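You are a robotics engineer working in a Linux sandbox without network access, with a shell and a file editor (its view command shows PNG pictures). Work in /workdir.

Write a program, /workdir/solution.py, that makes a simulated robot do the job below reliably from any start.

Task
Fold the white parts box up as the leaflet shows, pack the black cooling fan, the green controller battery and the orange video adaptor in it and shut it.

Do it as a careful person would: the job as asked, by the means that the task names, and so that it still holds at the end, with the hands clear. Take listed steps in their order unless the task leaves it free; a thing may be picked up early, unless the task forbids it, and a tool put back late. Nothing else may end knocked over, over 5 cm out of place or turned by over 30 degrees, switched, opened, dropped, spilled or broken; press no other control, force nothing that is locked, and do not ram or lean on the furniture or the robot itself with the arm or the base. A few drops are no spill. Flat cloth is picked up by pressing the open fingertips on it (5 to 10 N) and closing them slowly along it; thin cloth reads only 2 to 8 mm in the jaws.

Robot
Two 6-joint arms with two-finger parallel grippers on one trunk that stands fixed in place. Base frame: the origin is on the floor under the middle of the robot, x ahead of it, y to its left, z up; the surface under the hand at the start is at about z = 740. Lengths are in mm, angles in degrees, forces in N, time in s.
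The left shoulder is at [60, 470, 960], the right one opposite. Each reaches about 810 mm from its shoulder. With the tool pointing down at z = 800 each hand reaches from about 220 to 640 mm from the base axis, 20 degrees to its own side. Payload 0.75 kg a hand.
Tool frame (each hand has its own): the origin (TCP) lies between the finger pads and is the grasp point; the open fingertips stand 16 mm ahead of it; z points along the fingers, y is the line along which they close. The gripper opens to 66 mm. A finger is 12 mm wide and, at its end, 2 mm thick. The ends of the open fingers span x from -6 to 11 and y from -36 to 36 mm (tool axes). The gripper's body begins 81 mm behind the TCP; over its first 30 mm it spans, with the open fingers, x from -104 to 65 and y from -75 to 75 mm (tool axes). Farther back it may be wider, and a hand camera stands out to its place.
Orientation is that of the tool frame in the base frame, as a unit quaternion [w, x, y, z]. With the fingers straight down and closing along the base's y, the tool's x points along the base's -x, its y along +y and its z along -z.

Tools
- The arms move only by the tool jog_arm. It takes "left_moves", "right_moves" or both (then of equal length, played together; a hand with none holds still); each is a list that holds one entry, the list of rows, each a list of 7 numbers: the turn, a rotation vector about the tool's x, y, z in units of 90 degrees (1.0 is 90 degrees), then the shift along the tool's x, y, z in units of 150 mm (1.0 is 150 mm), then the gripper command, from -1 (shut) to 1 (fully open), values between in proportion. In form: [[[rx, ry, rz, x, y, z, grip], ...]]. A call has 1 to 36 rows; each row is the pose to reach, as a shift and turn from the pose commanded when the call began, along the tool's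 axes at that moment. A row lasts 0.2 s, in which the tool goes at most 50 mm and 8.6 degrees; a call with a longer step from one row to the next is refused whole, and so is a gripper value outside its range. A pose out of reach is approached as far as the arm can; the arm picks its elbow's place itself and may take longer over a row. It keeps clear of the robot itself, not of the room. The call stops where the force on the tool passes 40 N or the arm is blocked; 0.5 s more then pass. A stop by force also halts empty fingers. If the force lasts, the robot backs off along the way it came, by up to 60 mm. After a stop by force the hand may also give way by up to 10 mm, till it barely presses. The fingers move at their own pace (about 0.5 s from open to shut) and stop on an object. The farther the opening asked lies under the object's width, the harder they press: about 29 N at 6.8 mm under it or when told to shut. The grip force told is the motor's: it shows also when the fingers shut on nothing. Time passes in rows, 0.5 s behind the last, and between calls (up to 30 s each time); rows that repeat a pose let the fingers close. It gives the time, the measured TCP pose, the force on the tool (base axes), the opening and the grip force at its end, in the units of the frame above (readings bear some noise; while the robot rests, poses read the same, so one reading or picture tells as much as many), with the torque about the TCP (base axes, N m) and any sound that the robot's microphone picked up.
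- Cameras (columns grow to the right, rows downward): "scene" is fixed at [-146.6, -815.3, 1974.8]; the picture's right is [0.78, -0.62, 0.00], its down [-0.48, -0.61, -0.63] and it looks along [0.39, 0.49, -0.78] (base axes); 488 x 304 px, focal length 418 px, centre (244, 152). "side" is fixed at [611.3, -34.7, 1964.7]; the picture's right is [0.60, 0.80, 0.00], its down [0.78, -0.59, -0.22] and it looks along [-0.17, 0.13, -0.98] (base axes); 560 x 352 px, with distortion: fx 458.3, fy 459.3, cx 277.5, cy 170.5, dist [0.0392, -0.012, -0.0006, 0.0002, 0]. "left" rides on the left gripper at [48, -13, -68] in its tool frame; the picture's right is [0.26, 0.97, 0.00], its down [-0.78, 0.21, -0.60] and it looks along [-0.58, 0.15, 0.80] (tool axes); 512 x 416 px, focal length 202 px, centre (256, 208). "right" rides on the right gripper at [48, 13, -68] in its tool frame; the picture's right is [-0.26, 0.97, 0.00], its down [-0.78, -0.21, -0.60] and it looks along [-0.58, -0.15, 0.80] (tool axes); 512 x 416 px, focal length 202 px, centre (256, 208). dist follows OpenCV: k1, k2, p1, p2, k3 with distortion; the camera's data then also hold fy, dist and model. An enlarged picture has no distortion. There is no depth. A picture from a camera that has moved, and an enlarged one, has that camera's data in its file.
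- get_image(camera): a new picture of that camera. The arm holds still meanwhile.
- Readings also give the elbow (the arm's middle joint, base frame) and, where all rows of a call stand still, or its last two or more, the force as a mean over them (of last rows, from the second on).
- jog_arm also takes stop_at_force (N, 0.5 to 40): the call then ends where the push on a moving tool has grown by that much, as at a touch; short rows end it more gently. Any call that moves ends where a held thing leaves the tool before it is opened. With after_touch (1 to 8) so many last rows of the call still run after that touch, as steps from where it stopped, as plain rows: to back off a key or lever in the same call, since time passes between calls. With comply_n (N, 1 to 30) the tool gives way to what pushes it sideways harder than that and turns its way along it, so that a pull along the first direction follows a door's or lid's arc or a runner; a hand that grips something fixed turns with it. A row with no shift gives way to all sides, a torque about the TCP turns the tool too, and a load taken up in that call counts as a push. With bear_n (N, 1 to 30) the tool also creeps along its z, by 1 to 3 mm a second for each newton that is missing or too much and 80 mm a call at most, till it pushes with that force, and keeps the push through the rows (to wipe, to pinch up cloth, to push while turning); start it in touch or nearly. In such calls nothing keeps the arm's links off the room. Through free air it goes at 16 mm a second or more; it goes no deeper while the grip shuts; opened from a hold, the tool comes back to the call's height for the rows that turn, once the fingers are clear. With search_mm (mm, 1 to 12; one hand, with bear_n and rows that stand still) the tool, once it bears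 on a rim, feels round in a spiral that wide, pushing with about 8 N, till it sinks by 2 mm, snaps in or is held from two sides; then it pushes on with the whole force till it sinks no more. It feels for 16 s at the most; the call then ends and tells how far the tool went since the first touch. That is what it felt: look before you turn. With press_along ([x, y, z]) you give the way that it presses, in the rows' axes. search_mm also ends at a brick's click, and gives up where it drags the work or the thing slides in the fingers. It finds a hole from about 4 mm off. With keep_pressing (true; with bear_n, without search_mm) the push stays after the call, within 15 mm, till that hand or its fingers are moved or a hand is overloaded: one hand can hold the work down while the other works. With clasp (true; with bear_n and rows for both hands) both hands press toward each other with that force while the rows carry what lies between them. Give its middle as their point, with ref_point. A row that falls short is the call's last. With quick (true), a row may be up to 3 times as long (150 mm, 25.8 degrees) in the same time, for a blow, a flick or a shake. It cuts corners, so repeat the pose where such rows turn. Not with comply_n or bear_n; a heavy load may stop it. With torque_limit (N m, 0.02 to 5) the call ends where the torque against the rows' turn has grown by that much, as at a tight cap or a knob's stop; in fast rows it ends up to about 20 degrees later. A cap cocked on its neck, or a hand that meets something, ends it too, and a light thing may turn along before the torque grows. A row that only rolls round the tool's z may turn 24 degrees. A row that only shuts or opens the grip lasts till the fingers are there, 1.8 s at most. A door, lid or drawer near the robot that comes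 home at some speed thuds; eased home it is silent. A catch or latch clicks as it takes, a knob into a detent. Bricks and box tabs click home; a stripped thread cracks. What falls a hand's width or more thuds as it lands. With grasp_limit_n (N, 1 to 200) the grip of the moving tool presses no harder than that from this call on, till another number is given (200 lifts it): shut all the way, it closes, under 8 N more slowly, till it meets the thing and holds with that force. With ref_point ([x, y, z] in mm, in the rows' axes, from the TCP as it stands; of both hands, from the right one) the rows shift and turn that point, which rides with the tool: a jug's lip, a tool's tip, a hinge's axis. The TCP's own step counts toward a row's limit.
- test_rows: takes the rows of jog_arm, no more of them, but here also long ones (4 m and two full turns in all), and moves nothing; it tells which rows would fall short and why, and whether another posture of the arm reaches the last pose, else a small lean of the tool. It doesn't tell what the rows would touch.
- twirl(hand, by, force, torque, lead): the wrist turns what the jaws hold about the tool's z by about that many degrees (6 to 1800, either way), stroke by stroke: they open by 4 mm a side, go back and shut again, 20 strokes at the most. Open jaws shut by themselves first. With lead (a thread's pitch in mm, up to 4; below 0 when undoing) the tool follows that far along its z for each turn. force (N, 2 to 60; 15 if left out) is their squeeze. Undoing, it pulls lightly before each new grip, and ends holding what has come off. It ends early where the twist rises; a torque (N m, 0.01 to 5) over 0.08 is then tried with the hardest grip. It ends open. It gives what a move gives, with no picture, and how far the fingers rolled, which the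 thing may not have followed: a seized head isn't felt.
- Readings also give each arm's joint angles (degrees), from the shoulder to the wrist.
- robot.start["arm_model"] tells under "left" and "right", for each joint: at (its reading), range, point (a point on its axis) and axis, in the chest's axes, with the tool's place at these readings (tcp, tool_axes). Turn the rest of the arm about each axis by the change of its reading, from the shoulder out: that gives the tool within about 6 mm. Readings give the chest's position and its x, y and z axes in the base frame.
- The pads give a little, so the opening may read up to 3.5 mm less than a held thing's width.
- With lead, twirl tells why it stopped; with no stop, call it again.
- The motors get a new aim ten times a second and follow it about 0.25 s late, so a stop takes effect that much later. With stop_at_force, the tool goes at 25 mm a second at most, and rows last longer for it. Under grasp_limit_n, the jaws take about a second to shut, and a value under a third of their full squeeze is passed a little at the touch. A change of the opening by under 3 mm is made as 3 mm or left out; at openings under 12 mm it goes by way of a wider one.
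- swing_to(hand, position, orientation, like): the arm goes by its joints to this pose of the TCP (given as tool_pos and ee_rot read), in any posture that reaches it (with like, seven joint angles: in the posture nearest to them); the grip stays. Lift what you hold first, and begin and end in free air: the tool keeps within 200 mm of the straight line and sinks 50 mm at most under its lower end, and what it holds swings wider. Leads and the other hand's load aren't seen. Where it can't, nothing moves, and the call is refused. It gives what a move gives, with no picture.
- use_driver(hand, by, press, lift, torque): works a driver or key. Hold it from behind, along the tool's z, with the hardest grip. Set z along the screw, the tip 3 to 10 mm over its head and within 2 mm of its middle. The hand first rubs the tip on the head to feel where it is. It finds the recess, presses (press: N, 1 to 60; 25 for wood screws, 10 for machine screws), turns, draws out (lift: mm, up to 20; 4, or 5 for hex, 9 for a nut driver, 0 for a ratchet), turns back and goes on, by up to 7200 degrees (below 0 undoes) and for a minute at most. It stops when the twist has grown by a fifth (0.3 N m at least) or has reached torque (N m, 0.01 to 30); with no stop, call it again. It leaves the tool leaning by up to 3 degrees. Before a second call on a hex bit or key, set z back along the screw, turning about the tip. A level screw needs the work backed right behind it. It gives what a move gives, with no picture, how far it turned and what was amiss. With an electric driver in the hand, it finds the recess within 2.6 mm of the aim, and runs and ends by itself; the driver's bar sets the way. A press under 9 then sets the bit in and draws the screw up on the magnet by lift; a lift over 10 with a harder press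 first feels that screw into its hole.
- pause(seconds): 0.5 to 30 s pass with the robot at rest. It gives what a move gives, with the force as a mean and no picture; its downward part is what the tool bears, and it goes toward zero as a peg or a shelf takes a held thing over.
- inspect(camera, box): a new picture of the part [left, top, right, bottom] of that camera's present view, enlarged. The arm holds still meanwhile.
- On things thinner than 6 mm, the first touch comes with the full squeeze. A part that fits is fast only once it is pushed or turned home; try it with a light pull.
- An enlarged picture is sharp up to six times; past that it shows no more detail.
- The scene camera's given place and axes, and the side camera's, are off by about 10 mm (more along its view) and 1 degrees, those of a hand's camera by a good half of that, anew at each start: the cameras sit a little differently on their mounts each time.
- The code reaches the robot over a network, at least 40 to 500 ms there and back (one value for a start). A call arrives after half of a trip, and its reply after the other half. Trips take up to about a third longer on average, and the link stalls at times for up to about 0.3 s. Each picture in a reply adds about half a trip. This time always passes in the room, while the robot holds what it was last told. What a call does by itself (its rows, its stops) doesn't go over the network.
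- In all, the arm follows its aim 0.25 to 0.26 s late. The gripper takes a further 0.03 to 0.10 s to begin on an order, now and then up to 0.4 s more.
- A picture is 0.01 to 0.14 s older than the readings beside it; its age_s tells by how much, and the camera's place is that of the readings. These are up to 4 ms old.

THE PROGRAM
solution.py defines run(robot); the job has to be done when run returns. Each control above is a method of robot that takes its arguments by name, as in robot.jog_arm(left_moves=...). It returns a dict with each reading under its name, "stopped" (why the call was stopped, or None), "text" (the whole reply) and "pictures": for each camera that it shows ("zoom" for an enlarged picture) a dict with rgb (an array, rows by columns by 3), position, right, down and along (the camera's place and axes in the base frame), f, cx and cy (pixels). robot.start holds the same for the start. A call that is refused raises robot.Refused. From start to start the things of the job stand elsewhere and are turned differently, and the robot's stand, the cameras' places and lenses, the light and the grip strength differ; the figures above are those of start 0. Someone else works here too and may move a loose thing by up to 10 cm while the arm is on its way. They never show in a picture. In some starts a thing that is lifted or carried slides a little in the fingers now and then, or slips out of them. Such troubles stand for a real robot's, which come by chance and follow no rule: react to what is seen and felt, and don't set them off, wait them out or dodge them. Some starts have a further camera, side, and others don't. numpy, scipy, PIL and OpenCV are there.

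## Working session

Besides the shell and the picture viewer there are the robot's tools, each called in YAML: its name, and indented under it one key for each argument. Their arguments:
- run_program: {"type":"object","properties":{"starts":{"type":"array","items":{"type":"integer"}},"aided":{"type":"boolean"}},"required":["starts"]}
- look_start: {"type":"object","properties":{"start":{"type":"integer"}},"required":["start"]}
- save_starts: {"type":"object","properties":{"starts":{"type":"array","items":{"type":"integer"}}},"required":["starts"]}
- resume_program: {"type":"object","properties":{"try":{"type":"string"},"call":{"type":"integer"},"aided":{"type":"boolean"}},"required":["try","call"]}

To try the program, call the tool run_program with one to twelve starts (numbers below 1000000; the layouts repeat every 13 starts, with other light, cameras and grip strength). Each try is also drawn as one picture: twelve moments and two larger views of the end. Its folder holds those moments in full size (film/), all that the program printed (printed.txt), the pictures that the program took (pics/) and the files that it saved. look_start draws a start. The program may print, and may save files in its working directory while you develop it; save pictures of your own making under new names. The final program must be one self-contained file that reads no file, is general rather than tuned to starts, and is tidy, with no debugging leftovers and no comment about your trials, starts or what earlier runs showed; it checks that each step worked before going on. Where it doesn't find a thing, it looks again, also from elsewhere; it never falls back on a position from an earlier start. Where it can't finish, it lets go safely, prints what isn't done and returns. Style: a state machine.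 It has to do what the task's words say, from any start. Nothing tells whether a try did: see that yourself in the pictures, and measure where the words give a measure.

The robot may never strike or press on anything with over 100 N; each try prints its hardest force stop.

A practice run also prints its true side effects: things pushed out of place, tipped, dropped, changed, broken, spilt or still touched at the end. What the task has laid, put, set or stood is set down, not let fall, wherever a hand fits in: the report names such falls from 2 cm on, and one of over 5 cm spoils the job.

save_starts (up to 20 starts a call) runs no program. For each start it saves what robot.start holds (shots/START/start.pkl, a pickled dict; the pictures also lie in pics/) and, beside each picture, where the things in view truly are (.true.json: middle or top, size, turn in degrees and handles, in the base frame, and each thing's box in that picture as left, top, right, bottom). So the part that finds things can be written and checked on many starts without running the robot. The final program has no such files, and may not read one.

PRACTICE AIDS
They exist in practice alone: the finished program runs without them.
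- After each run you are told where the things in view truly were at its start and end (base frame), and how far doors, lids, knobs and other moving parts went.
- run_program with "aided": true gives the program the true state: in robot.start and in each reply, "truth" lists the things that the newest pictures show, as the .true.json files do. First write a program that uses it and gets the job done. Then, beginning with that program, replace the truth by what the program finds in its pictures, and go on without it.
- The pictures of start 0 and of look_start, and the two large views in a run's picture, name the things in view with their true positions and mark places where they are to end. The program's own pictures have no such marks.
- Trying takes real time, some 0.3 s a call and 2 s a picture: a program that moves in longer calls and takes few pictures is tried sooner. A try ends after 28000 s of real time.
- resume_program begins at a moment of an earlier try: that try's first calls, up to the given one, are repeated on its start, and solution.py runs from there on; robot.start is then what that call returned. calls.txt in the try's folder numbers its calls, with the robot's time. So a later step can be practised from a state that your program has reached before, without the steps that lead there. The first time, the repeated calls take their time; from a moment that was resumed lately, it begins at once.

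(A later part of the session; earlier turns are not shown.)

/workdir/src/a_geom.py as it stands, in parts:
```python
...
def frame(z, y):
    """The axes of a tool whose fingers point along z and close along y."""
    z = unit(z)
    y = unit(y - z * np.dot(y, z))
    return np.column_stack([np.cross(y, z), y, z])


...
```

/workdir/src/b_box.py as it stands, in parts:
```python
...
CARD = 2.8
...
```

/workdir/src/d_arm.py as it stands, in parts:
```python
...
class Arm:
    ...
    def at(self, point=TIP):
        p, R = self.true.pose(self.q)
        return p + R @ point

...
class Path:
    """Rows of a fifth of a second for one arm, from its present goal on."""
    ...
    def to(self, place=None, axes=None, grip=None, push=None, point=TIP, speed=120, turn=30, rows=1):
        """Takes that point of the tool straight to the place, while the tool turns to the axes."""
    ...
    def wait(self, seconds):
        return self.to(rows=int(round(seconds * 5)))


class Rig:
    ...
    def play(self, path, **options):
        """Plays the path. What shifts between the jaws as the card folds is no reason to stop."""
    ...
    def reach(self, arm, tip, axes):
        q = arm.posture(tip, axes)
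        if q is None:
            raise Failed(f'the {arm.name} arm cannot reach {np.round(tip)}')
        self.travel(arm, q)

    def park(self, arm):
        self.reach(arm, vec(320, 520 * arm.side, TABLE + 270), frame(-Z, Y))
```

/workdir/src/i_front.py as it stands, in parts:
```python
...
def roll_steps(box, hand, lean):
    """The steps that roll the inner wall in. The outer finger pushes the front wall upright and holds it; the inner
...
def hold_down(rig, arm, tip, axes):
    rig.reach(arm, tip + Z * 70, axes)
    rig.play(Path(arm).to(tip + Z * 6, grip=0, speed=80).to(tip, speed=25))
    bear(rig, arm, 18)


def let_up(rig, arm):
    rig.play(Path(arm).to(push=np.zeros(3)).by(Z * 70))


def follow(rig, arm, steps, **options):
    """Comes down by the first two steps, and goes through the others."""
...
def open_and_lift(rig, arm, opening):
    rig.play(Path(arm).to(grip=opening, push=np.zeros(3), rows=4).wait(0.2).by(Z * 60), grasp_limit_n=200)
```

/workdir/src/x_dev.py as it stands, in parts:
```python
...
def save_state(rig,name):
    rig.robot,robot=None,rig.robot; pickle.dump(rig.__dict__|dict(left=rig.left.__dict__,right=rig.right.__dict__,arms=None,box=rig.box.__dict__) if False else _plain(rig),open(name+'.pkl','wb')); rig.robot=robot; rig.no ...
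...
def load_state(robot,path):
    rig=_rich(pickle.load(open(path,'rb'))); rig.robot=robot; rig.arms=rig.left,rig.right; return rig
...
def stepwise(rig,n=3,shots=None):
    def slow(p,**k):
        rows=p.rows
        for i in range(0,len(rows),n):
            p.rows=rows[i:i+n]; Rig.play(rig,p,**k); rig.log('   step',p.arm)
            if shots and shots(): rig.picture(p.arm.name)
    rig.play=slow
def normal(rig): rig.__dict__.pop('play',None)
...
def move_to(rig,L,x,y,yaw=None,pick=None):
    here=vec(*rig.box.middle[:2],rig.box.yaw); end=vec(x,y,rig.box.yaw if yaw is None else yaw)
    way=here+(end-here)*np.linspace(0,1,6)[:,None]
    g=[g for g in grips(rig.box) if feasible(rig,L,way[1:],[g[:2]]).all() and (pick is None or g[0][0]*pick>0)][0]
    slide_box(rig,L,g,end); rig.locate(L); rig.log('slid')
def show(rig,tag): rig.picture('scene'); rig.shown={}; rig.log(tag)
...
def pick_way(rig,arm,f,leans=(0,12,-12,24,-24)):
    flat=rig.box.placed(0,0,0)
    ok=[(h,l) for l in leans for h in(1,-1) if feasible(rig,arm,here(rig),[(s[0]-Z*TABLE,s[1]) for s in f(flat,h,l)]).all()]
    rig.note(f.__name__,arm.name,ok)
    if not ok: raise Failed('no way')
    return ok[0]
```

```bash
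cd /workdir; cat src/f_stage.py src/g_fold.py src/h_ears.py src/i_front.py
```

```text
# ---------------------------------------------------------------- bringing the box within reach

def feasible(rig, arm, places, poses):
    """For each place (x, y, yaw) of the box: whether the arm can go through these poses, given in the box's axes."""
    turns = Rotation.from_euler('z', places[:, 2:], degrees=True).as_matrix()
    middles = np.c_[places[:, :2], np.full(len(places), TABLE)]
    live, last = np.arange(len(places)), None
    for tip, axes in poses:
        if not len(live):
            break
        tips, R = middles[live] + turns[live] @ tip, turns[live] @ axes
        tools, spheres = tips - R @ TIP, hand_spheres(arm.side, 40)[10:]
        q = arm.true.estimate(tools, R)
        good = (arm.true.margin(q) > 5) & (q[:, 4] > 14) & (np.abs(q[:, 5]) < 162) & (tips[:, 1] < TABLE_END - 30)
        good &= rig.room_gap(arm, tools[:, None] + spheres[:, :3] @ R.transpose(0, 2, 1), spheres[:, 3]) > 6
        if last is not None:
            good &= np.abs(q - last).max(1) < 100
        live, last = live[good], q[good]
    return np.isin(np.arange(len(places)), live)


def free_for_box(rig, places):
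    """For each place of the box: whether it lies clear of the stand, the leaflet and the things on the table."""
    hull = cv2.convexHull(np.float32(rig.box.placed(0, 0, 0).spheres()[:, :2]))[:, 0]
    turns = Rotation.from_euler('z', places[:, 2:], degrees=True).as_matrix()[:, :2, :2]
    corners = places[:, None, :2] + hull @ turns.transpose(0, 2, 1)
    now = (rig.box.middle[:2] + hull @ rig.box.axes[:2, :2].T)[:, 0]
    good = (corners[..., 0].min(1) >= min(STAND_FRONT + 10, now.min() - 1)) & (places[:, 1] < TABLE_END - 80)
    good &= corners[..., 0].max(1) <= max(rig.far_limit - 10, now.max() + 1)
    normals = unit(np.roll(hull, -1, axis=0) - hull)[:, ::-1] * (1, -1)
    for item in rig.loose_items():
        spots = np.einsum('pi,pij->pj', item.middle[:2] - places[:, :2], turns)
        good &= (spots @ normals.T - (hull * normals).sum(1)).max(1) > 45
    return good


def grips(box):
    """The ways to take hold of the box to slide it: the hand's pose in the box's axes, and whether it pinches a wall."""
    flat, found = box.placed(0, 0, 0).frames(), []
    for name, u in (('side+', 111), ('side-', -111)):
        if 65 < box.angle[name] < 115:
            R, t = flat[name]
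            found += [(R @ (u, v, CARD / 2) + t - Z * TABLE, frame(-Z, X * hand), True) for v in (0, -35, 35) for hand in (1, -1)]
    return found or [(vec(0, v, CARD), frame(-Z, Y * hand), False) for v in (40, -40) for hand in (1, -1)]


def slide_box(rig, arm, grip, place):
    tip, axes, pinched = grip
    start, end = rig.box, rig.box.placed(*place)
    hover = start.at(*tip) + Z * (45 if pinched else 25)
    rig.reach(arm, hover, start.axes @ axes)
    path = Path(arm).to(grip=30 if pinched else OPEN).to(start.at(*tip), speed=80)
    rig.play(path.to(grip=0, rows=2).wait(0.4).by(Z * 2) if pinched else path.to(push=-14 * Z), grasp_limit_n=200)
    path = Path(arm).to(end.at(*tip) + Z * 2 * pinched, end.axes @ axes, speed=70, turn=15).wait(0.2)
    path.to(end.at(*tip), grip=30 if pinched else OPEN, push=np.zeros(3), rows=3).wait(0.4).by(Z * 50)
    rig.play(path)
    rig.box = end


def stage(rig, arm, ways, later=()):
    """Slides the box, if need be, to where the arm can do one of the ways (lists of poses), and as many of the later
    jobs as may be. Gives the index of that way."""
    for _ in range(4):
        here = vec(*rig.box.middle[:2], rig.box.yaw)
        fits = [feasible(rig, arm, here[None], poses)[0] for poses in ways]
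        if any(fits):
            return fits.index(True)
        holds = [grip for grip in grips(rig.box) if feasible(rig, arm, here[None], [grip[:2]])[0]]
        if not holds:
            raise Failed(f'the {arm.name} arm cannot reach the box')
        turns = np.arange(-40, 41, 8) if holds[0][2] else [0]
        steps = np.arange(-300, 301, 15)
        moves = np.stack(np.meshgrid(steps, steps, turns), -1).reshape(-1, 3)
        moves = moves[free_for_box(rig, here + moves)]
        slack = [(0, 0, 0), (12, 0, 2), (-12, 0, -2), (0, 12, -2), (0, -12, 2)]

        def roomy(job):
            return np.any([np.all([feasible(rig, arm, here + moves + s, poses) for s in slack], 0) for poses in job], 0)

        moves = moves[roomy(ways)]
        score = 150 * np.cumprod([roomy(job) for job in later], 0).sum(0) - np.linalg.norm(moves * (1, 1, 3), axis=1)
        for move in moves[np.argsort(-score)[:50]]:
            way = here + move * np.linspace(0, 1, 6)[:, None]
            usable = [grip for grip in holds if feasible(rig, arm, way, [grip[:2]]).all()]
            if usable:
                slide_box(rig, arm, usable[0], here + move)
                rig.locate(arm)
                break
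        else:
            raise Failed('there is no place for the box where it can be worked on')
    raise Failed('the box does not slide as it should')


# ---------------------------------------------------------------- folding at a crease that lies on the table

INNER, OUTER = -1, 1        # the finger toward the middle of the box, and the other one
FLARE = 0.08                # a finger's inner face leans outward by this slope
CRANK = 42.0                # the most that the hand leans over the box
STOP = 135.0                # no crease folds farther
LENGTHS = {'side+': 44.5, 'side-': 44.5, 'wing+': 37.1, 'wing-': 37.1, 'flap': 36.5,
           'front': 45.1, 'top': 6.7, 'inner': 42.6}


class Crease:
    """A crease that lies on the table, as a frame to work in: outward from it, and height. A positive tilt leans the
    hand over the box. The two creases of the wall top count as one."""

    def __init__(self, box, name, hand=1, lean=0.0):
        _, crease, way, _ = PANELS[name]
        self.box, self.name, self.hand, self.lean = box, name, hand, lean
        self.angle = box.angle[name] + box.angle['inner'] * (name == 'top')
        self.out = box.axes @ (*way, 0)
        self.origin = box.at(*crease)

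    def at(self, out, height):
        return self.origin + self.out * out + Z * height

    def axes(self, tilt):
        upright = frame(self.out * sin(tilt) - Z * cos(tilt), self.hand * (self.out * cos(tilt) + Z * sin(tilt)))
        return upright @ rot(Y, self.lean)

    def finger(self, which, opening):
        return TIP + Y * self.hand * which * opening / 2

    def pose(self, which, place, tilt, opening):
        """The hand's pose that has the tip of that finger at the place."""
        return place + self.axes(tilt) @ (TIP - self.finger(which, opening)), self.axes(tilt)

    def profile(self, angle):
        """The outer face of what hangs on the crease, folded by that angle: points (outward, height)."""
        bends = {'top': {'top': min(angle - self.box.angle['inner'], STOP), 'inner': max(angle - STOP, self.box.angle['inner'])},
                 'front': {'front': angle, 'top': self.box.angle['top'], 'inner': self.box.angle['inner']}}
        start, heading, points = vec(0, CARD / 2), 0.0, []
        for name, bend in bends.get(self.name, {self.name: angle}).items():
            heading += bend
            way, face = vec(cos(heading), sin(heading)), vec(sin(heading), -cos(heading)) * CARD / 2
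            points += [start + face + way * length for length in np.linspace(0, LENGTHS[name], 90)]
            start = start + way * LENGTHS[name]
        return np.array(points)

    def seen_by_hand(self, angle, inside, tilt):
        """With the inner fingertip on the card so far inside the crease: for each point of the profile the opening
        at which the outer finger meets it, and how far up that finger."""
        points = self.profile(angle) - (-inside, CARD)
        up = points @ (-sin(tilt), cos(tilt))
        return points @ (cos(tilt), sin(tilt)) - FLARE * np.maximum(up, 0), up

    def opening(self, angle, inside, tilt):
        across, up = self.seen_by_hand(angle, inside, tilt)
        return across[up >= 0].max()

    def rolling(self, inside, tilt, most):
        """The angles, tilts and openings by which the flap goes up without sliding on the outer finger."""
        across, up = self.seen_by_hand(self.angle, inside, tilt)
        point, tilts = across.argmax(), np.arange(tilt, most + 0.1, 0.5)
        steps = []
        for angle in np.arange(self.angle, 180, 2.0):
            seen = np.array([self.seen_by_hand(angle, inside, now) for now in tilts])[:, :, point]
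            best = np.abs(seen[:, 1] - up[point]).argmin()
            steps.append((angle, tilts[best], seen[best, 0]))
            if best == len(tilts) - 1 or angle - tilts[best] > 70:
                break
        return np.array(steps)


def flap_poses(name, hand):
    """The poses that folding this flap takes, in the box's axes."""
    crease = Crease(Box(0, 0, 0), name, hand)
    steps = ((18, 60, 0, OPEN), (18, 0, -5, OPEN), (18, 0, CRANK / 2, OPEN), (18, 0, CRANK, 55), (27, 0, CRANK, 15))
    poses = [crease.pose(INNER, crease.at(-inside, height), tilt, opening) for inside, height, tilt, opening in steps]
    return [(tip - Z * TABLE, axes) for tip, axes in poses]


def heel(tilt):
    """How high a fingertip's inner edge stands when the finger leans on the card by that tilt."""
    return Z * 3.2 * (max(tilt, 0) / 45) ** 2.6


def land_level(rig, arm, crease, inside):
    """Sets the open fingers down, one on the card and one just over the table outside its edge, and levels them by
    touch. Gives the hand's tilt."""
    level = -np.degrees(CARD / OPEN)
    outside = crease.at(OPEN - inside, 0)
    rig.play(Path(arm).to(*crease.pose(OUTER, outside + Z * 9, level - 2, OPEN), grip=OPEN, speed=80))
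    rig.settle(arm)
    rig.play(Path(arm).to(*crease.pose(OUTER, outside, level - 2, OPEN), speed=25).to(push=-14 * Z).wait(0.2))
    table = arm.at(crease.finger(OUTER, OPEN))[2]
    rig.play(Path(arm).to(*crease.pose(OUTER, outside + Z * (table - TABLE + 2.3), level + 2, OPEN), rows=3).wait(0.2))
    card = arm.at(crease.finger(INNER, OPEN))[2]
    tilt = np.degrees((table + 0.2 - card) / OPEN)
    for _ in range(3):
        rig.play(Path(arm).to(*crease.pose(INNER, crease.at(-inside, card - TABLE), tilt, OPEN), rows=2))
        gap = arm.at(crease.finger(OUTER, OPEN))[2] - arm.at(crease.finger(INNER, OPEN))[2] + card - table
        if abs(gap - 0.15) < 0.2:
            break
        tilt -= np.degrees((gap - 0.15) / OPEN)
    rig.note('level', table - TABLE, card - TABLE - CARD, 'gap', gap)
    return tilt


def land(rig, arm, crease, inside, tilt):
    """Sets the open hand down astride the flap, its inner finger on the card."""
    pin = crease.at(-inside, CARD)
    rig.play(Path(arm).to(*crease.pose(INNER, pin + Z * (crease.profile(crease.angle)[:, 1].max() + 6), tilt, OPEN), grip=OPEN))
    rig.settle(arm)
    rig.play(Path(arm).to(*crease.pose(INNER, pin + Z * 5, tilt, OPEN), speed=70))
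    rig.settle(arm)
    rig.play(Path(arm).to(*crease.pose(INNER, pin, tilt, OPEN), speed=25).to(push=-14 * Z))


def bearing(crease, tilt):
    """The push on the pinning finger. A leaning finger slips, so the hand then draws the box inward too, and the
    table's friction holds it against the other finger."""
    return -(22 + tilt / 6) * (Z + crease.out * np.clip(tilt / 50, 0, 0.38))


def let_go(rig, arm, crease):
    """Lets the flap spring back against the opening hand, and lifts the hand off."""
    first, tilt = arm.opening, np.degrees(np.arcsin(arm.axes[:, 2] @ crease.out))
    pin = arm.at(crease.finger(INNER, first)) - heel(tilt)
    path = Path(arm).to(grip=first).to(*crease.pose(INNER, pin + heel(tilt), tilt, first), push=-8 * Z)
    for share in np.linspace(0, 1, 7)[1:]:
        now, opening = tilt + (min(tilt, 15) - tilt) * share, first + (OPEN - first) * min(1, 1.3 * share)
        path.to(*crease.pose(INNER, pin + heel(now), now, opening), grip=opening)
    rig.play(path.by(Z * 75, push=np.zeros(3)), grasp_limit_n=200)
    rig.log('released', arm)


def scoop(rig, arm, crease, squeeze, seconds):
    """Lifts a flap that lies low: one finger pins the card, and the other takes the flap's edge up by friction as
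    the hand leans over."""
    inside, tilt = OPEN - 3.5 - crease.profile(crease.angle)[:, 0].max(), 0.0
    if crease.angle < 9:
        tilt = land_level(rig, arm, crease, inside)
    else:
        land(rig, arm, crease, inside, tilt)
    rig.play(Path(arm).to(push=bearing(crease, 0)).to(grip=0), grasp_limit_n=squeeze)
    rig.log('closed', arm)
    if crease.name == 'front':
        crease.box.angle['top'] = max(crease.box.angle['top'], 88 - crease.box.angle['inner'])
    inside = arm.opening + 1 - crease.opening(crease.angle, 0, -3)
    if inside > 2:
        pin = arm.at(crease.finger(INNER, arm.opening))
        pin[2], path = arm.goal(crease.finger(INNER, OPEN))[2], Path(arm)
        steps = crease.rolling(inside, tilt, CRANK)
        for now in np.linspace(tilt, steps[-1, 1], int((steps[-1, 1] - tilt) / 4) + 2)[1:]:
            opening = np.interp(now, steps[:, 1], steps[:, 2])
            path.to(*crease.pose(INNER, pin + heel(now), now, opening), push=bearing(crease, now))
        rig.play(path.wait(seconds))
        rig.note('planned', steps[-1], 'inside', inside); rig.slip(arm, crease)
        rig.log('cranked', arm)
    let_go(rig, arm, crease)


def fold_over(rig, arm, crease, goal, most, seconds):
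    """Folds a flap that stands well off the table on to the goal: one finger pins the card, and the other closes on
    the flap while the hand leans over, to that tilt at most."""
    inside = min(27.0, OPEN - 4 - crease.profile(crease.angle)[:, 0].max())
    land(rig, arm, crease, inside, 0)
    pin, path = arm.goal(crease.finger(INNER, OPEN)), Path(arm).to(push=bearing(crease, 0))
    for angle in np.linspace(crease.angle, goal, int((goal - crease.angle) / 5) + 4):
        tilt = np.interp(angle, (max(crease.angle, goal - 55), goal), (0, most))
        opening = crease.opening(angle, inside, tilt)
        path.to(*crease.pose(INNER, pin + heel(tilt), tilt, opening), grip=opening - 1.5, push=bearing(crease, tilt))
    rig.play(path.wait(0.6))
    rig.note('planned', goal, 'inside', inside, 'w', opening)
    rig.log('folded', arm); rig.slip(arm, crease)
    rig.pause(seconds)
    let_go(rig, arm, crease)


# ---------------------------------------------------------------- the ears

def finger_corners(side, heights):
    """The corners of one finger's cross-sections, from its tip, in the tool's axes."""
    return np.array([(x, side * y, -s) for s in heights
                     for x in (-5.2 - 0.324 * s, 5 + 0.213 * s) for y in (FLARE * s, 2 + 0.414 * s)])


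def ear_steps(box, name, hand, goal):
    """The hand's poses and openings that sweep an ear in with one finger while the other pins the card. The hand
    leans at first, so that the fingertip pushes, low and far from the crease."""
    side, (u, v), box = PANELS[name][0], np.sign(PANELS[name][1]), box.placed(*box.middle[:2], box.yaw)
    pin, leaning, steps = box.at(30 * u, 101 * v, CARD), box.angle[side], []
    corners = finger_corners(hand, (0, 18, 36))
    for angle in np.linspace(box.angle[name], goal, int((goal - box.angle[name]) / 7) + 2):
        box.angle[name], box.angle[side] = angle, np.interp(angle, (0, 40), (leaning, 88))
        R, t = box.frames()[name]
        outward, lean = unit(R[:, 2] * (-1, -1, 0)), np.interp(angle, (30, 110), (20, 0))
        along = 73.2 + np.interp(angle, (0, 60, 135), (38, 30, 33))
        face = tip = (R @ (92 * u, along * v, 0) + t) * (1, 1, 0) + Z * (pin[2] + 3)
        for _ in range(3):
            across = unit(tip - pin)
            axes = rot(across, -lean * u * v) @ frame(across * across[2] - Z, across * hand)
            sunk = ((face + corners @ axes.T - t) @ R[:, 2]).max()
            tip = face + outward * sunk / -(outward @ R[:, 2])
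        opening = min(np.linalg.norm(tip - pin), OPEN)
        steps.append((pin + across * opening / 2 + Z * 5 * sin(lean), axes, opening))
    return steps


def ear_poses(box, name, hand):
    """The poses that folding this ear takes, in the box's axes."""
    steps = ear_steps(box.placed(0, 0, 0), name, hand, 140)
    return [(tip + Z * (lift - TABLE), axes) for tip, axes, _ in (steps[0], steps[-1]) for lift in (60, 0)]


def tuck_ear(rig, arm, name, hand, goal, seconds):
    (tip, axes, opening), *steps = ear_steps(rig.box, name, hand, goal)
    aside = tip + axes[:, 1] * hand * 8
    rig.play(Path(arm).to(aside + Z * 55, axes, grip=OPEN))
    rig.settle(arm)
    rig.play(Path(arm).to(aside + Z * 8, speed=70).to(tip + Z * 5, grip=opening + 2, rows=2))
    rig.settle(arm)
    path = Path(arm).to(tip, speed=25).to(push=-20 * Z)
    for tip, axes, opening in steps:
        path.to(tip, axes, grip=opening)
    rig.play(path.wait(0.4))
    rig.log('swept', arm)
    rig.pause(seconds)
    rig.log('held', arm)
    path = Path(arm)
    for tip, axes, opening in reversed(steps[len(steps) * 2 // 5:-1]):
        path.to(tip, axes, grip=opening)
    rig.play(path.by(Z * 60, push=np.zeros(3)))
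    rig.log('released', arm)


# ---------------------------------------------------------------- rolling the inner wall in

def on_inner(front, top, inner, off=0.0):
    """The point (outward, height) at which the inner wall is pressed, at these angles."""
    headings = np.cumsum((front, top, inner))
    ways = np.c_[cos(headings), sin(headings)]
    return (0, CARD / 2) + vec(LENGTHS['front'], LENGTHS['top'], 34) @ ways + ways[2, ::-1] * (1, -1) * (CARD / 2 + off)


def roll_steps(box, hand, lean):
    """The steps that roll the inner wall in. The outer finger pushes the front wall upright and holds it; the inner
    one lays the inner wall on the ears and takes it down behind them. Its tabs meet the floor on the way, so the
    hand rocks at the end, to let it rise over them."""
    crease, front = Crease(box, 'front', hand), box.angle['front']

    def wall(angle):
        return vec(cos(angle), sin(angle)) * 35 + vec(sin(angle), 1 - cos(angle)) * CARD / 2

    points = [wall(front) + (13, 45), wall(front) + (13, 0)] + [wall(angle) for angle in np.linspace(front, 93, 4)]
    steps = [(*crease.pose(OUTER, crease.at(*point), -36, OPEN), OPEN, -min(index // 2, 3) * crease.out)
             for index, point in enumerate(points)]
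    points = [on_inner(90, 62, 0, 4)] + [on_inner(90, top, 0) for top in (70, 80, 90)]
    plan = [(point, np.degrees(np.arctan((point[1] - 35) / (point[0] - 1))), crease.out + Z) for point in points]
    plan += [(on_inner(90, 90, inner), np.interp(inner, (0, 58), (-17, 9)), 1.5 * Z) for inner in (12, 24, 36, 48, 58)]
    plan += [(vec(out, 16), tilt, 0.7 * Z) for out, tilt in np.linspace((-22, 8), (-6, 0), 5)]
    for point, tilt, push in plan:
        crease.lean = lean * np.interp(point[1], (20, 55), (1, 0))
        corner = (CARD / 2, 47) - point
        across, up = corner @ (cos(tilt), sin(tilt)), corner @ (-sin(tilt), cos(tilt))
        opening = max(corner[0] / cos(tilt), across - FLARE * up) - 1
        steps.append((*crease.pose(INNER, crease.at(*point), tilt, opening), opening, -3 * push))
    return steps


def bear(rig, arm, force):
    """Presses down till the motors read about that force."""
    rig.go(arm, push=-force * Z)
    for _ in range(3):
        if abs(force - arm.force[2]) < 3:
            break
        arm.trim = arm.trim - arm.give(arm.goal_q)[:, 2] * np.clip(0.7 * (force - arm.force[2]), -8, 8)
        rig.go(arm)


def hold_down(rig, arm, tip, axes):
    rig.reach(arm, tip + Z * 70, axes)
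    rig.play(Path(arm).to(tip + Z * 6, grip=0, speed=80).to(tip, speed=25))
    bear(rig, arm, 18)


def let_up(rig, arm):
    rig.play(Path(arm).to(push=np.zeros(3)).by(Z * 70))


def follow(rig, arm, steps, **options):
    """Comes down by the first two steps, and goes through the others."""
    (above, axes, opening, _), (beside, *_), *steps = steps
    rig.reach(arm, above, axes)
    rig.play(Path(arm).to(grip=opening).to(beside, speed=80))
    rig.settle(arm)
    path = Path(arm)
    for tip, axes, opening, push in steps:
        path.to(tip, axes, grip=opening, push=push, rows=2)
    rig.play(path, **options)


def open_and_lift(rig, arm, opening):
    rig.play(Path(arm).to(grip=opening, push=np.zeros(3), rows=4).wait(0.2).by(Z * 60), grasp_limit_n=200)
```

```bash
cd /workdir; cat src/x_dev.py dev/f7.py dev/mk.sh tmp/l.sh tmp/off.py tmp/a.py tmp/ed.py
```

```text
import pickle, time, os
np.set_printoptions(precision=1, suppress=True, linewidth=250)
TRUE={'side+':'right side','side-':'left side','front ear+':'right front ear','front ear-':'left front ear','back ear+':'right back ear','back ear-':'left back ear','front':'front wall','top':'wall top','inner':'inner wall','back':'back wall','lid':'lid','wing+':'right lid wing','wing-':'left lid wing','flap':'lid flap'}
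_call=Rig.call
def _dev_call(rig, tool, **k):
    r=_call(rig, tool, **k)
    if not hasattr(rig,'truth'): rig.truth={}; rig.fresh=set(); rig.calls=0
    rig.calls+=1; rig.reply={k:r.get(k) for k in('left_torque','right_torque')}; rig.t=r.get('time_s',getattr(rig,'t',0)); rig.fresh=set()
    for t in r.get('truth',[]):
        n=t['name'].replace('white parts box ',''); rig.truth[n]=t; rig.fresh.add(n)
    for l in r['text'].split('\n'):
        if 'sound' in l or 'heard' in l or 'click' in l or 'thud' in l or 'short' in l or 'stopped in' in l: _write('   !! '+l[:200])
    return r
Rig.call=_dev_call
def _write(m): open('log.txt','a').write(m+'\n')
def _note(rig,*a): _write(f"{getattr(rig,'t',0):.0f}s "+' '.join(f'{x:.1f}' if isinstance(x,float) else str(x) for x in a))
Rig.note=_note
def _log(rig,tag,arm=None):
    b=rig.truth.get('white parts box',{}); ang={k:round(rig.truth[v]['now']) for k,v in TRUE.items() if v in rig.fresh and abs(rig.truth[v]['now'])>1.5}
    last=getattr(rig,'shown',{}); ch={k:v for k,v in ang.items() if abs(last.get(k,0)-v)>1}; rig.shown={**last,**ch}
    m=f"#{rig.calls} {tag}: {[int(v) for v in b.get('centre',[0,0,0])]} {b.get('yaw',0):.0f}"+(f" t{b['tilt']}" if b.get('tilt') else '')+' '+' '.join(f'{k}={v}' for k,v in ch.items())
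    if arm: m+=f" | {arm.name[0]} e{arm.at()-arm.goal()} F{np.round(arm.force).astype(int)} w{arm.opening} g{arm.squeeze}"
    rig.note(m)
Rig.log=_log
def save_state(rig,name):
    rig.robot,robot=None,rig.robot; pickle.dump(rig.__dict__|dict(left=rig.left.__dict__,right=rig.right.__dict__,arms=None,box=rig.box.__dict__) if False else _plain(rig),open(name+'.pkl','wb')); rig.robot=robot; rig.note('saved',name,'after call',rig.calls)
def _plain(o):
    if isinstance(o,(Rig,Arm,Chain,Box)) or type(o).__name__ in ('Item',): return ('obj',type(o).__name__,{k:_plain(v) for k,v in o.__dict__.items() if k not in('arms','scene')})
    return o
def _rich(o):
    if isinstance(o,tuple) and len(o)==3 and isinstance(o[0],str) and o[0]=='obj':
        n=object.__new__(globals()[o[1]]); n.__dict__.update({k:_rich(v) for k,v in o[2].items()}); return n
    return o
def load_state(robot,path):
    rig=_rich(pickle.load(open(path,'rb'))); rig.robot=robot; rig.arms=rig.left,rig.right; return rig
def true_box(rig):
    t=rig.truth['white parts box']; v=vec(*t['centre'][:2],t['yaw'])
    if not hasattr(rig,'shift'): rig.shift=vec(*rig.box.middle[:2],rig.box.yaw)-v; rig.shift[2]=wrap(rig.shift[2])
    b=rig.box.placed(*(v+rig.shift))
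    for k,n in TRUE.items():
        if n in rig.truth: b.angle[k]=rig.truth[n]['now']
    return b
def record(rig,arm):
    v=rig.view(arm); n=len([f for f in os.listdir('.') if f.startswith('view')])
    b=true_box(rig); pickle.dump(dict(rgb=v.rgb,f=v.focal,cx=v.centre[0]+.5,cy=v.centre[1]+.5,position=v.place,right=v.axes[:,0],down=v.axes[:,1],along=v.axes[:,2],box=(*b.middle[:2],b.yaw),angle=b.angle),open(f'view{n:02d}.pkl','wb'))
    return v
def _locate(rig,arm,*a,**k):
    record(rig,arm); rig.picture('scene'); rig.box=true_box(rig)
if not hasattr(Rig,'locate'): Rig.locate=_locate
if not hasattr(Rig,'loose_items'): Rig.loose_items=lambda rig:[]
def guarded(f):
    def run(robot):
        try: f(robot)
        except Failed as e: print('FAILED',e)
    return run
def zoom(rig,arm,point,r=28):
    v=View(rig.robot.start['pictures'].get(arm.name) or rig.picture(arm.name),*arm.mount) if False else None
    s=(point-arm.mount[0])@arm.mount[1]; c=s[:2]/s[2]*202+(256,208)
    rig.call('inspect',camera=arm.name,box=[int(c[0]-r),int(c[1]-r),int(c[0]+r),int(c[1]+r)])
class _Thing:
    def __init__(s,t): s.middle=vec(*t['centre']); s.yaw=t['yaw']
def _items(rig): return [_Thing(t) for n,t in rig.truth.items() if n in('black cooling fan','green controller battery','orange video adaptor')]
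if not hasattr(Rig,'items_seen'): Rig.loose_items=_items
def cached_rig(robot):
    rig=Rig(robot); key='_'.join(f'{v:.0f}' for v in robot.start['left_tool_pos']+robot.start['right_tool_pos']); f=f'/workdir/cal/{key}.pkl'
    rig.picture('scene')
    if os.path.exists(f):
        d=pickle.load(open(f,'rb')); rig.box=Box(*d['box']); rig.shift=d['shift']
        for arm in rig.arms: arm.error,arm.mount=d[arm.name]; arm.true=arm.chain.corrected(arm.error)
        for arm in reversed(rig.arms): rig.park(arm)
    else:
        calibrate(rig); rig.picture('scene'); true_box(rig)
        pickle.dump(dict(box=(*rig.box.middle[:2],rig.box.yaw),shift=rig.shift,**{a.name:(a.error,a.mount) for a in rig.arms}),open(f,'wb'))
    rig.note('shift',rig.shift); rig.picture('scene'); rig.box=true_box(rig); return rig
def stepwise(rig,n=3,shots=None):
    def slow(p,**k):
        rows=p.rows
        for i in range(0,len(rows),n):
            p.rows=rows[i:i+n]; Rig.play(rig,p,**k); rig.log('   step',p.arm)
            if shots and shots(): rig.picture(p.arm.name)
    rig.play=slow
def normal(rig): rig.__dict__.pop('play',None)
def fold_flap(rig,L,name,later,target,goal,most=42,hold=8):
    for attempt in range(9):
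        hand=(1,-1)[stage(rig,L,[flap_poses(name,h) for h in(1,-1)],[[flap_poses(n,h) for h in(1,-1)] for n in later])]
        c=Crease(rig.box,name,hand); rig.reach(L,c.at(10,95),c.axes(0)); rig.locate(L); c=Crease(rig.box,name,hand)
        rig.log(f'--- {name} {hand} at {c.angle:.0f}')
        if c.angle>target: return
        if c.angle<9: scoop(rig,L,c,11,1)
        elif c.angle<29: scoop(rig,L,c,8,4)
        else: fold_over(rig,L,c,goal,most,hold); target-=3
        rig.picture('scene'); rig.box=true_box(rig)
def do_ears(rig,L,goals):
    names=['back ear+','front ear+','front ear-','back ear-']
    for i,name in enumerate(names):
        hand=(1,-1)[stage(rig,L,[ear_poses(rig.box,name,h) for h in(1,-1)],[[ear_poses(rig.box,n,h) for h in(1,-1)] for n in names[i+1:]])]
        tip,axes,w=ear_steps(rig.box,name,hand,140)[0]; rig.reach(L,tip+Z*80,axes); rig.locate(L); rig.log(f'--- {name} {hand}')
        tuck_ear(rig,L,name,hand,goals[i],5); rig.locate(L)
def _slip(rig,arm,c):
    n=Crease(true_box(rig),c.name,c.hand); a=arm.at(c.finger(INNER,arm.opening)); rig.note('      A inside',-(a-n.origin)@n.out,'z',a[2]-TABLE,'tilt',np.degrees(np.arcsin(arm.axes[:,2]@n.out)))
Rig.slip=_slip
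def move_to(rig,L,x,y,yaw=None,pick=None):
    here=vec(*rig.box.middle[:2],rig.box.yaw); end=vec(x,y,rig.box.yaw if yaw is None else yaw)
    way=here+(end-here)*np.linspace(0,1,6)[:,None]
    g=[g for g in grips(rig.box) if feasible(rig,L,way[1:],[g[:2]]).all() and (pick is None or g[0][0]*pick>0)][0]
    slide_box(rig,L,g,end); rig.locate(L); rig.log('slid')
def show(rig,tag): rig.picture('scene'); rig.shown={}; rig.log(tag)
def here(rig): return vec(*rig.box.middle[:2],rig.box.yaw)[None]
def pick_way(rig,arm,f,leans=(0,12,-12,24,-24)):
    flat=rig.box.placed(0,0,0)
    ok=[(h,l) for l in leans for h in(1,-1) if feasible(rig,arm,here(rig),[(s[0]-Z*TABLE,s[1]) for s in f(flat,h,l)]).all()]
    rig.note(f.__name__,arm.name,ok)
    if not ok: raise Failed('no way')
    return ok[0]
@guarded
def run(robot):
    rig=load_state(robot,'/workdir/runs/044_start1/ready.pkl'); L,R=rig.arms
    bear(rig,L,16); rig.locate(R)
    way=pick_way(rig,R,roll_steps); steps=roll_steps(rig.box,*way); rig.reach(R,*steps[0][:2])
    stepwise(rig,6); follow(rig,R,steps); rig.play(Path(R).to(grip=0).wait(0.6)); normal(rig); open_and_lift(rig,R,55)
    rig.log('L',L); let_up(rig,L); rig.log('L',L); rig.locate(R); show(rig,'end'); save_state(rig,'rolled')
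#!/bin/bash
cd /workdir; cat src/[a-x]_*.py "$@" > solution.py; python3 -m py_compile solution.py
#!/bin/bash
# l.sh [grep pattern] : logs of the newest run (all its starts)
cd /workdir; n=${N:-$(ls runs | tail -1 | cut -d_ -f1)}; for d in runs/${n}_start${S:-*}; do echo "== $d"; grep -E -- "${1:-.}" $d/log.txt | tail -${T:-200} | sed -e 's/  */ /g; s/\[ /[/g' | cut -c1-${W:-260}; tail -3 $d/printed.txt | cut -c1-300; done
import glob,os,sys
os.chdir('/workdir/tmp')
exec(''.join(open(f).read() for f in sorted(glob.glob('/workdir/src/[a-x]_*.py'))))
def why(rig,arm,box,poses):
    for tip,axes in poses:
        t,R=box.at(*tip),box.axes@axes; tool=t-R@TIP; q=arm.true.estimate(tool[None],R[None])[0]; s=hand_spheres(arm.side,40)[10:]
        print(np.round(t),np.round(q),'margin %.0f room %.0f'%(arm.true.margin(q),rig.room_gap(arm,tool+s[:,:3]@R.T,s[:,3])))
def picture_map(rig,tests,yaw,xs=range(260,601,20),ys=range(420,-141,-20)):
    P=np.array([(x,y,yaw) for y in ys for x in xs],float); M=[t(P).reshape(len(ys),-1) for t in tests]
    for i,y in enumerate(ys): print(f'{y:5d} '+' | '.join(''.join('#' if v else '.' for v in m[i]) for m in M))
exec(open('/workdir/tmp/off.py').read())
rig=load_state(None,'/workdir/runs/044_start1/ready.pkl'); L,R=rig.arms; flat=rig.box.placed(0,0,0)
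def poses(h,l): return [(s[0]-Z*TABLE,s[1]) for s in roll_steps(flat,h,l)]
print([(h,l) for l in(0,12,-12,24,-24) for h in(1,-1) if feasible(rig,R,here(rig),poses(h,l))[0]])
def T(arm,yaw): return lambda P:np.any([feasible(rig,arm,P+(0,0,yaw),poses(h,l)) for h in(1,-1) for l in (0,12,-12,24,-24)],0)
picture_map(rig,[T(R,-40),T(R,-20),T(R,0),T(R,20),T(R,40)],0,ys=range(200,-1,-20))
def sub(f,a,b,n=1):
    f='/workdir/'+f; s=open(f).read(); assert a in s,(f,a); open(f,'w').write(s.replace(a,b,n))
def between(f,a,b,new):
    f='/workdir/'+f; s=open(f).read(); i=s.index(a); j=s.index(b,i) if b else len(s); open(f,'w').write(s[:i]+new+s[j:])
```

```bash
cd /workdir; cat dev/f6.py; N=044 tmp/l.sh; N=047 T=60 tmp/l.sh; python3 tmp/a.py
```

```text
@guarded
def run(robot):
    rig=load_state(robot,'/workdir/runs/042_start1/front.pkl'); L,R=rig.arms
    rig.locate(L)
    move_to(rig,L,380,200,-14,1); move_to(rig,L,375,85,-14,-1)
    hold_down(rig,L,rig.box.at(0,170,CARD),frame(-Z,Y)); rig.locate(L); show(rig,'held'); rig.log('held',L)
    flat=rig.box.placed(0,0,0)
    ok=[(h,l) for l in(0,10,-10,20,-20,30,-30) for h in(1,-1) if feasible(rig,R,here(rig),[(s[0]-Z*TABLE,s[1]) for s in roll_steps(flat,h,l)]).all()]
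    rig.note(ok); hand,lean=ok[0]; rig.choice=ok[0]
    tip,axes,w,_=roll_steps(rig.box,hand,lean)[0]; rig.reach(R,tip+Z*25,axes); rig.locate(R); save_state(rig,'ready')
    stepwise(rig,4,lambda:True); roll_in(rig,R,hand,lean); normal(rig); rig.locate(R); show(rig,'end'); save_state(rig,'rolled')
== runs/044_start1
864s #429 slid: [388, 203, 741] -14 side+=80 front ear+=80 front=52
874s #434 slid: [374, 95, 742] -13 side-=80 front ear-=80
881s #439 held: [374, 95, 742] -13 side+=80 side-=80 front ear+=79 front ear-=80 back ear+=67 back ear-=76
881s #439 held: [374, 95, 742] -13 | l e[-0.9 -2. 1.2] F[1 0 2] w0.0 g22.5
881s [(1, 0), (-1, 0), (1, 10), (-1, -10), (1, 20), (-1, -20), (1, 30), (-1, -30)]
887s saved ready after call 442
889s #443 step: [374, 95, 742] -13 front=51 top=61 inner=2 | r e[1.5 3.4 7.6] F[1 2 3] w66.1 g0.1
890s #445 step: [374, 95, 742] -13 | r e[0.9 0.6 0.9] F[0 2 4] w66.1 g0.0
891s #447 step: [374, 95, 742] -13 | r e[-0.4 -0. -1.4] F[0 2 3] w66.1 g0.0
893s #449 step: [375, 99, 741] -13 top=66 | r e[1.2 -1.5 -0.3] F[-7 -10 1] w66.1 g0.0
895s #451 step: [377, 109, 741] -13 front=53 top=74 | r e[0.4 -1.5 -1.5] F[-6 -11 2] w61.7 g0.1
896s #453 step: [378, 113, 741] -13 front ear+=81 front=58 top=86 inner=4 | r e[0.3 -1.6 -2.5] F[-8 -12 3] w55.6 g0.1
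898s #455 step: [378, 113, 741] -13 front ear+=94 front ear-=94 front=68 top=88 inner=6 | r e[1. 0.5 0.3] F[-6 -10 6] w50.6 g0.8
900s #457 step: [378, 113, 741] -13 front ear+=92 front ear-=92 front=66 top=98 inner=10 | r e[1.5 1.5 0.9] F[4 5 9] w42.7 g0.1
902s #459 step: [378, 113, 741] -13 top=95 inner=14 | r e[2. 3.2 9.2] F[-6 -9 13] w41.4 g2.4
905s #461 step: [378, 113, 741] -13 front=71 top=87 inner=25 | r e[2.8 5.5 15.5] F[-3 -4 19] w35.5 g4.1
907s #463 step: [378, 113, 741] -13 front=74 top=76 inner=41 | r e[3.4 8.8 20.8] F[-8 -11 22] w31.0 g14.5
909s #465 step: [378, 113, 741] -13 front ear+=89 front ear-=89 front=78 top=55 inner=72 | r e[4.1 11.5 24.3] F[-7 -9 21] w23.8 g20.6
910s #467 step: [378, 112, 742] -13 t1 front=84 top=23 inner=114 back=-2 lid=2 | r e[4.7 15.6 25.2] F[-6 -7 19] w16.6 g23.3
910s #468 rolled: [378, 112, 742] -13 t1 | r e[4.7 15.6 25.2] F[-6 -7 19] w16.6 g23.3
 !! heard: click, click
 !! stopped in row 4 (right hand): the held thing left the tool; the commanded pose is now the measured one
FAILED stopped in row 4 (right hand): the held thing left the tool; the commanded pose is now the measured one
== runs/047_start1
890s #445 c: [374, 95, 741] -13 front=51 top=61 inner=2 | l e[-3.7 -0.2 -1.4] F[-4 2 16] w0.0 g22.3
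890s [(-1, 0)]
898s #449 step: [374, 95, 741] -13 | r e[2.3 2.8 8.4] F[1 0 3] w66.1 g0.1
899s #450 step: [374, 95, 741] -13 | r e[1.7 -1.2 -0. ] F[1 1 3] w66.1 g0.0
900s #451 step: [374, 95, 741] -13 | r e[-0.8 -1. -1.3] F[-3 -2 4] w66.1 g0.0
902s #452 step: [374, 95, 742] -13 front ear+=81 front=58 | r e[-0.3 -0.2 -0.4] F[-6 -8 3] w66.1 g0.0
903s #453 step: [374, 95, 741] -13 front ear+=91 front ear-=91 front=80 | r e[-0.2 1.1 0.4] F[-6 -11 5] w66.1 g0.1
905s #454 step: [375, 98, 742] -13 front ear+=102 front ear-=102 front=90 top=58 | r e[0.4 2.8 1.7] F[0 0 4] w48.8 g0.5
906s #455 step: [375, 98, 741] -13 front ear+=99 front ear-=99 front=88 top=68 inner=5 | r e[-3.7 2.9 -0.1] F[-6 -11 4] w45.9 g0.1
908s #456 step: [375, 98, 741] -13 front ear+=103 front ear-=102 front=91 top=73 inner=10 | r e[-3. 3.6 3.1] F[-8 -14 6] w42.7 g0.0
909s #457 step: [375, 98, 741] -13 side-=90 front ear+=90 front ear-=90 front=87 top=98 inner=13 | r e[-4.6 2. -1.1] F[-8 -13 6] w39.8 g0.1
911s #458 step: [375, 98, 741] -13 inner=35 | r e[-4.8 1.5 -1.3] F[-9 -12 5] w35.6 g1.9
912s #459 step: [375, 98, 741] -13 front=89 inner=60 | r e[-4.4 1.3 -5.2] F[11 19 1] w26.1 g2.1
914s #460 step: [375, 96, 742] -13 top=96 inner=63 | r e[-3.5 6.4 -0.9] F[10 19 -1] w21.2 g27.3
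915s #461 step: [373, 94, 741] -13 inner=65 | r e[-4.3 6.8 -0.3] F[12 23 2] w20.9 g26.8
915s #461 rolled: [373, 94, 741] -13 | r e[-4.3 6.8 -0.3] F[12 23 2] w20.9 g26.8
916s #462 step: [373, 94, 741] -13 top=94 | r e[-4.3 6.6 -0.3] F[11 21 1] w20.7 g26.6
917s #463 step: [373, 94, 741] -13 inner=67 | r e[-4.4 6.5 -0.3] F[11 21 0] w20.5 g25.8
917s #463 squeezed: [373, 94, 741] -13 | r e[-4.4 6.5 -0.3] F[11 21 0] w20.5 g25.8
919s #464 step: [373, 94, 757] -13 t8 top=96 inner=62 lid=6 | r e[-4. 7. 2.2] F[4 10 -9] w25.0 g5.0
920s #465 step: [369, 90, 777] -13 t18 back=4 lid=15 | r e[-7.3 7.4 -5.3] F[5 14 -12] w25.6 g5.9
920s #465 released: [369, 90, 777] -13 t18 | r e[-7.3 7.4 -5.3] F[5 14 -12] w25.6 g5.9
920s #465 L: [369, 90, 777] -13 t18 | l e[-8.5 -8. -1.4] F[0 -4 17] w0.0 g21.8
920s #468 end: [369, 90, 777] -13 t18 side-=90 back ear+=67 back ear-=75 front=89 top=96 inner=63 back=4 lid=15
920s saved rolled after call 468
[]
  200 .................. | .................. | .................. | .................. | ..................
  180 .................. | .................. | .................. | .................. | ..................
  160 .................. | .................. | .................. | .#................ | ..................
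  140 .................. | .................. | .................. | #####............. | ##................
  120 .................. | .................. | .####............. | #######........... | ###...............
  100 .................. | .................. | #######........... | ########.......... | #####.............
   80 .................. | .................. | #########......... | #########......... | ######............
   60 .................. | .................. | ###########....... | ##########........ | ######............
   40 .................. | .......###........ | ############...... | ###########....... | #######...........
   20 .................. | .......#####...... | #############..... | ############...... | ########..........
    0 .................. | .......######..... | ###############... | #############..... | ########..........
```

```bash
cd /workdir; cat > dev/f8.py <<'E'
@guarded
def run(robot):
    rig=load_state(robot,'/workdir/runs/044_start1/ready.pkl'); L,R=rig.arms
    let_up(rig,L); rig.park(R); rig.locate(L)
    move_to(rig,L,350,75,10)
    hold_down(rig,L,rig.box.at(0,170,CARD),frame(-Z,Y)); rig.log('held',L)
    way=pick_way(rig,R,roll_steps); steps=roll_steps(rig.box,*way); rig.reach(R,*steps[0][:2]); rig.locate(R); save_state(rig,'ready')
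    steps=roll_steps(rig.box,*way)
    stepwise(rig,4); follow(rig,R,steps); rig.play(Path(R).to(grip=0).wait(0.6)); normal(rig); open_and_lift(rig,R,55)
    rig.log('L',L); let_up(rig,L); rig.log('L',L); rig.locate(R); show(rig,'end'); save_state(rig,'rolled')
E
dev/mk.sh dev/f8.py
```

```text
(no output)
```

resume_program:
  try: "044_start1"
  call: 442
  aided: true

```text
start 1: the program ran to its end; ended at 929 s after 25 calls; force stops 1, the hardest at 40 N; side effects: parts box front is still touched; parts box inner is still touched; parts box lid is still touched; picture: runs/050_start1/film.png
truly, at the start (base frame, mm): white parts box middle [445.0, 85.0, 741.0], turned 8.0 degrees; black cooling fan middle [330.0, -191.0, 748.0], turned -58.0 degrees; white parts box inside top [445.0, 86.0, 743.0], turned 8.0 degrees; green controller battery middle [455.0, -177.0, 748.0], turned 96.0 degrees; orange video adaptor middle [597.0, -122.0, 748.0], turned -104.0 degrees; white parts box left side middle [337.0, 69.0, 741.0], turned to 0.0 degrees (shut 90.0, open 0.0); white parts box left back ear middle [323.0, 167.0, 741.0], turned to 0.0 degrees (shut 90.0, open 0.0); white parts box left front ear middle [351.0, -32.0, 741.0], turned to -0.0 degrees (shut 90.0, open 0.0); white parts box back wall middle [431.0, 183.0, 741.0], turned to -0.0 degrees (shut 90.0, open 0.0); white parts box front wall middle [459.0, -14.0, 741.0], turned to -0.0 degrees (shut 90.0, open 0.0); white parts box wall top middle [463.0, -39.0, 741.0], turned to -0.0 degrees (shut 90.0, open 0.0); white parts box left lid wing middle [319.0, 265.0, 741.0], turned to 0.0 degrees (shut 90.0, open 0.0); white parts box inner wall middle [466.0, -65.0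, 741.0], turned to 0.0 degrees (shut 90.0, open 0.0); white parts box lid middle [418.0, 276.0, 741.0], turned to 0.0 degrees (shut 90.0, open 0.0); white parts box right side middle [553.0, 100.0, 741.0], turned to 0.0 degrees (shut 90.0, open 0.0); white parts box right back ear middle [539.0, 198.0, 741.0], turned to 0.0 degrees (shut 90.0, open 0.0)
truly, at the end (base frame, mm): white parts box middle [355.0, 88.0, 745.0], turned 10.0 degrees; white parts box inside top [355.0, 90.0, 747.0], turned 10.0 degrees; green controller battery middle [455.0, -177.0, 748.0], turned 96.0 degrees; orange video adaptor middle [597.0, -122.0, 748.0], turned -104.0 degrees; white parts box inner wall middle [370.0, 9.0, 797.0], turned to 8.3 degrees (shut 90.0, open 0.0); white parts box wall top middle [374.0, -13.0, 785.0], turned to 92.2 degrees (shut 90.0, open 0.0); white parts box front wall middle [372.0, -2.0, 765.0], turned to 48.8 degrees (shut 90.0, open 0.0); white parts box lid middle [320.0, 278.0, 741.0], turned to 1.2 degrees (shut 90.0, open 0.0); white parts box right front ear middle [430.0, 23.0, 774.0], turned to 80.0 degrees (shut 90.0, open 0.0); white parts box back wall middle [337.0, 185.0, 742.0], turned to 0.8 degrees (shut 90.0, open 0.0); white parts box left front ear middle [309.0, 1.0, 774.0], turned to 80.0 degrees (shut 90.0, open 0.0); white parts box right back ear middle [406.0, 183.0, 768.0], turned to 66.7 degrees (shut 90.0, open 0.0); white parts box left back ear middle [277.0, 155.0, 768.0], turned to 75.4 degrees (shut 90.0, open 0.0); white parts box left lid wing middle [222.0, 263.0, 742.0], turned to 0.5 degrees (shut 90.0, open 0.0); white parts box right lid wing middle [417.0, 299.0, 742.0], turned to 0.7 degrees (shut 90.0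, open 0.0); white parts box lid flap middle [304.0, 366.0, 742.0], turned to 0.2 degrees (shut 90.0, open 0.0)
truly, parts that move: white parts box left side turns from 90 (shut) to 0 (open) degrees: 0 at the start, 0 to 80.4 on the way, 80.2 at the end; white parts box left back ear turns from 90 (shut) to 0 (open) degrees: 0 at the start, 0 to 75.5 on the way, 75.4 at the end; white parts box left front ear turns from 90 (shut) to 0 (open) degrees: -0 at the start, -0 to 101.2 on the way, 80 at the end; white parts box back wall turns from 90 (shut) to 0 (open) degrees: -0 at the start, -0.4 to 0.8 on the way, 0.8 at the end; white parts box front wall turns from 90 (shut) to 0 (open) degrees: -0 at the start, -0 to 88.2 on the way, 48.8 at the end; white parts box wall top turns from 90 (shut) to 0 (open) degrees: -0 at the start, -0 to 92.2 on the way, 92.2 at the end; white parts box left lid wing turns from 90 (shut) to 0 (open) degrees: 0 at the start, 0 to 0.5 on the way, 0.5 at the end; white parts box inner wall turns from 90 (shut) to 0 (open) degrees: 0 at the start, 0 to 8.3 on the way, 8.3 at the end
FAILED stopped in row 4 (left hand): the force on the tool passed its limit at 40 N (the readings are from after the stop); the commanded pose is now the measured one
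```

```bash
cd /workdir; tmp/l.sh
```

```text
== runs/050_start1
906s #451 slid: [353, 79, 742] 10 front=51 top=61 inner=2
915s #456 held: [353, 79, 741] 10 | l e[-2.2 -0.3 -1.2] F[3 -3 19] w0.0 g22.2
915s roll_steps right [(-1, -12), (-1, -24)]
919s saved ready after call 459
920s #460 step: [353, 79, 741] 10 | r e[5.8 2.4 9.9] F[-8 -7 1] w66.1 g0.1
922s #461 step: [353, 79, 741] 10 | r e[3.1 1.6 7.8] F[1 0 4] w66.1 g0.1
923s #462 step: [353, 79, 742] 10 | r e[1. -0.2 0.4] F[1 0 4] w66.1 g0.0
924s #463 step: [353, 79, 742] 10 | r e[-0.9 -1. -1.4] F[-4 -4 3] w66.1 g0.1
925s #464 step: [353, 79, 743] 10 t1 front ear+=82 front ear-=82 front=61 | r e[-0.6 0.3 -0.3] F[-9 -9 3] w66.1 g0.1
927s #465 step: [353, 79, 742] 10 front ear+=101 front ear-=101 front=88 top=59 | r e[-0.1 -0.4 -1.7] F[-8 -13 3] w66.1 g0.1
 !! stopped in row 4 (left hand): the force on the tool passed its limit at 40 N (the readings are from after the stop); the commanded pose is now the measured one
929s #467 step: [355, 88, 745] 10 t2 front ear+=80 front ear-=80 front=49 top=92 inner=8 | l e[-1.1 2.4 -1.4] F[3 -1 19] w0.4 g0.6
FAILED stopped in row 4 (left hand): the force on the tool passed its limit at 40 N (the readings are from after the stop); the commanded pose is now the measured one
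```

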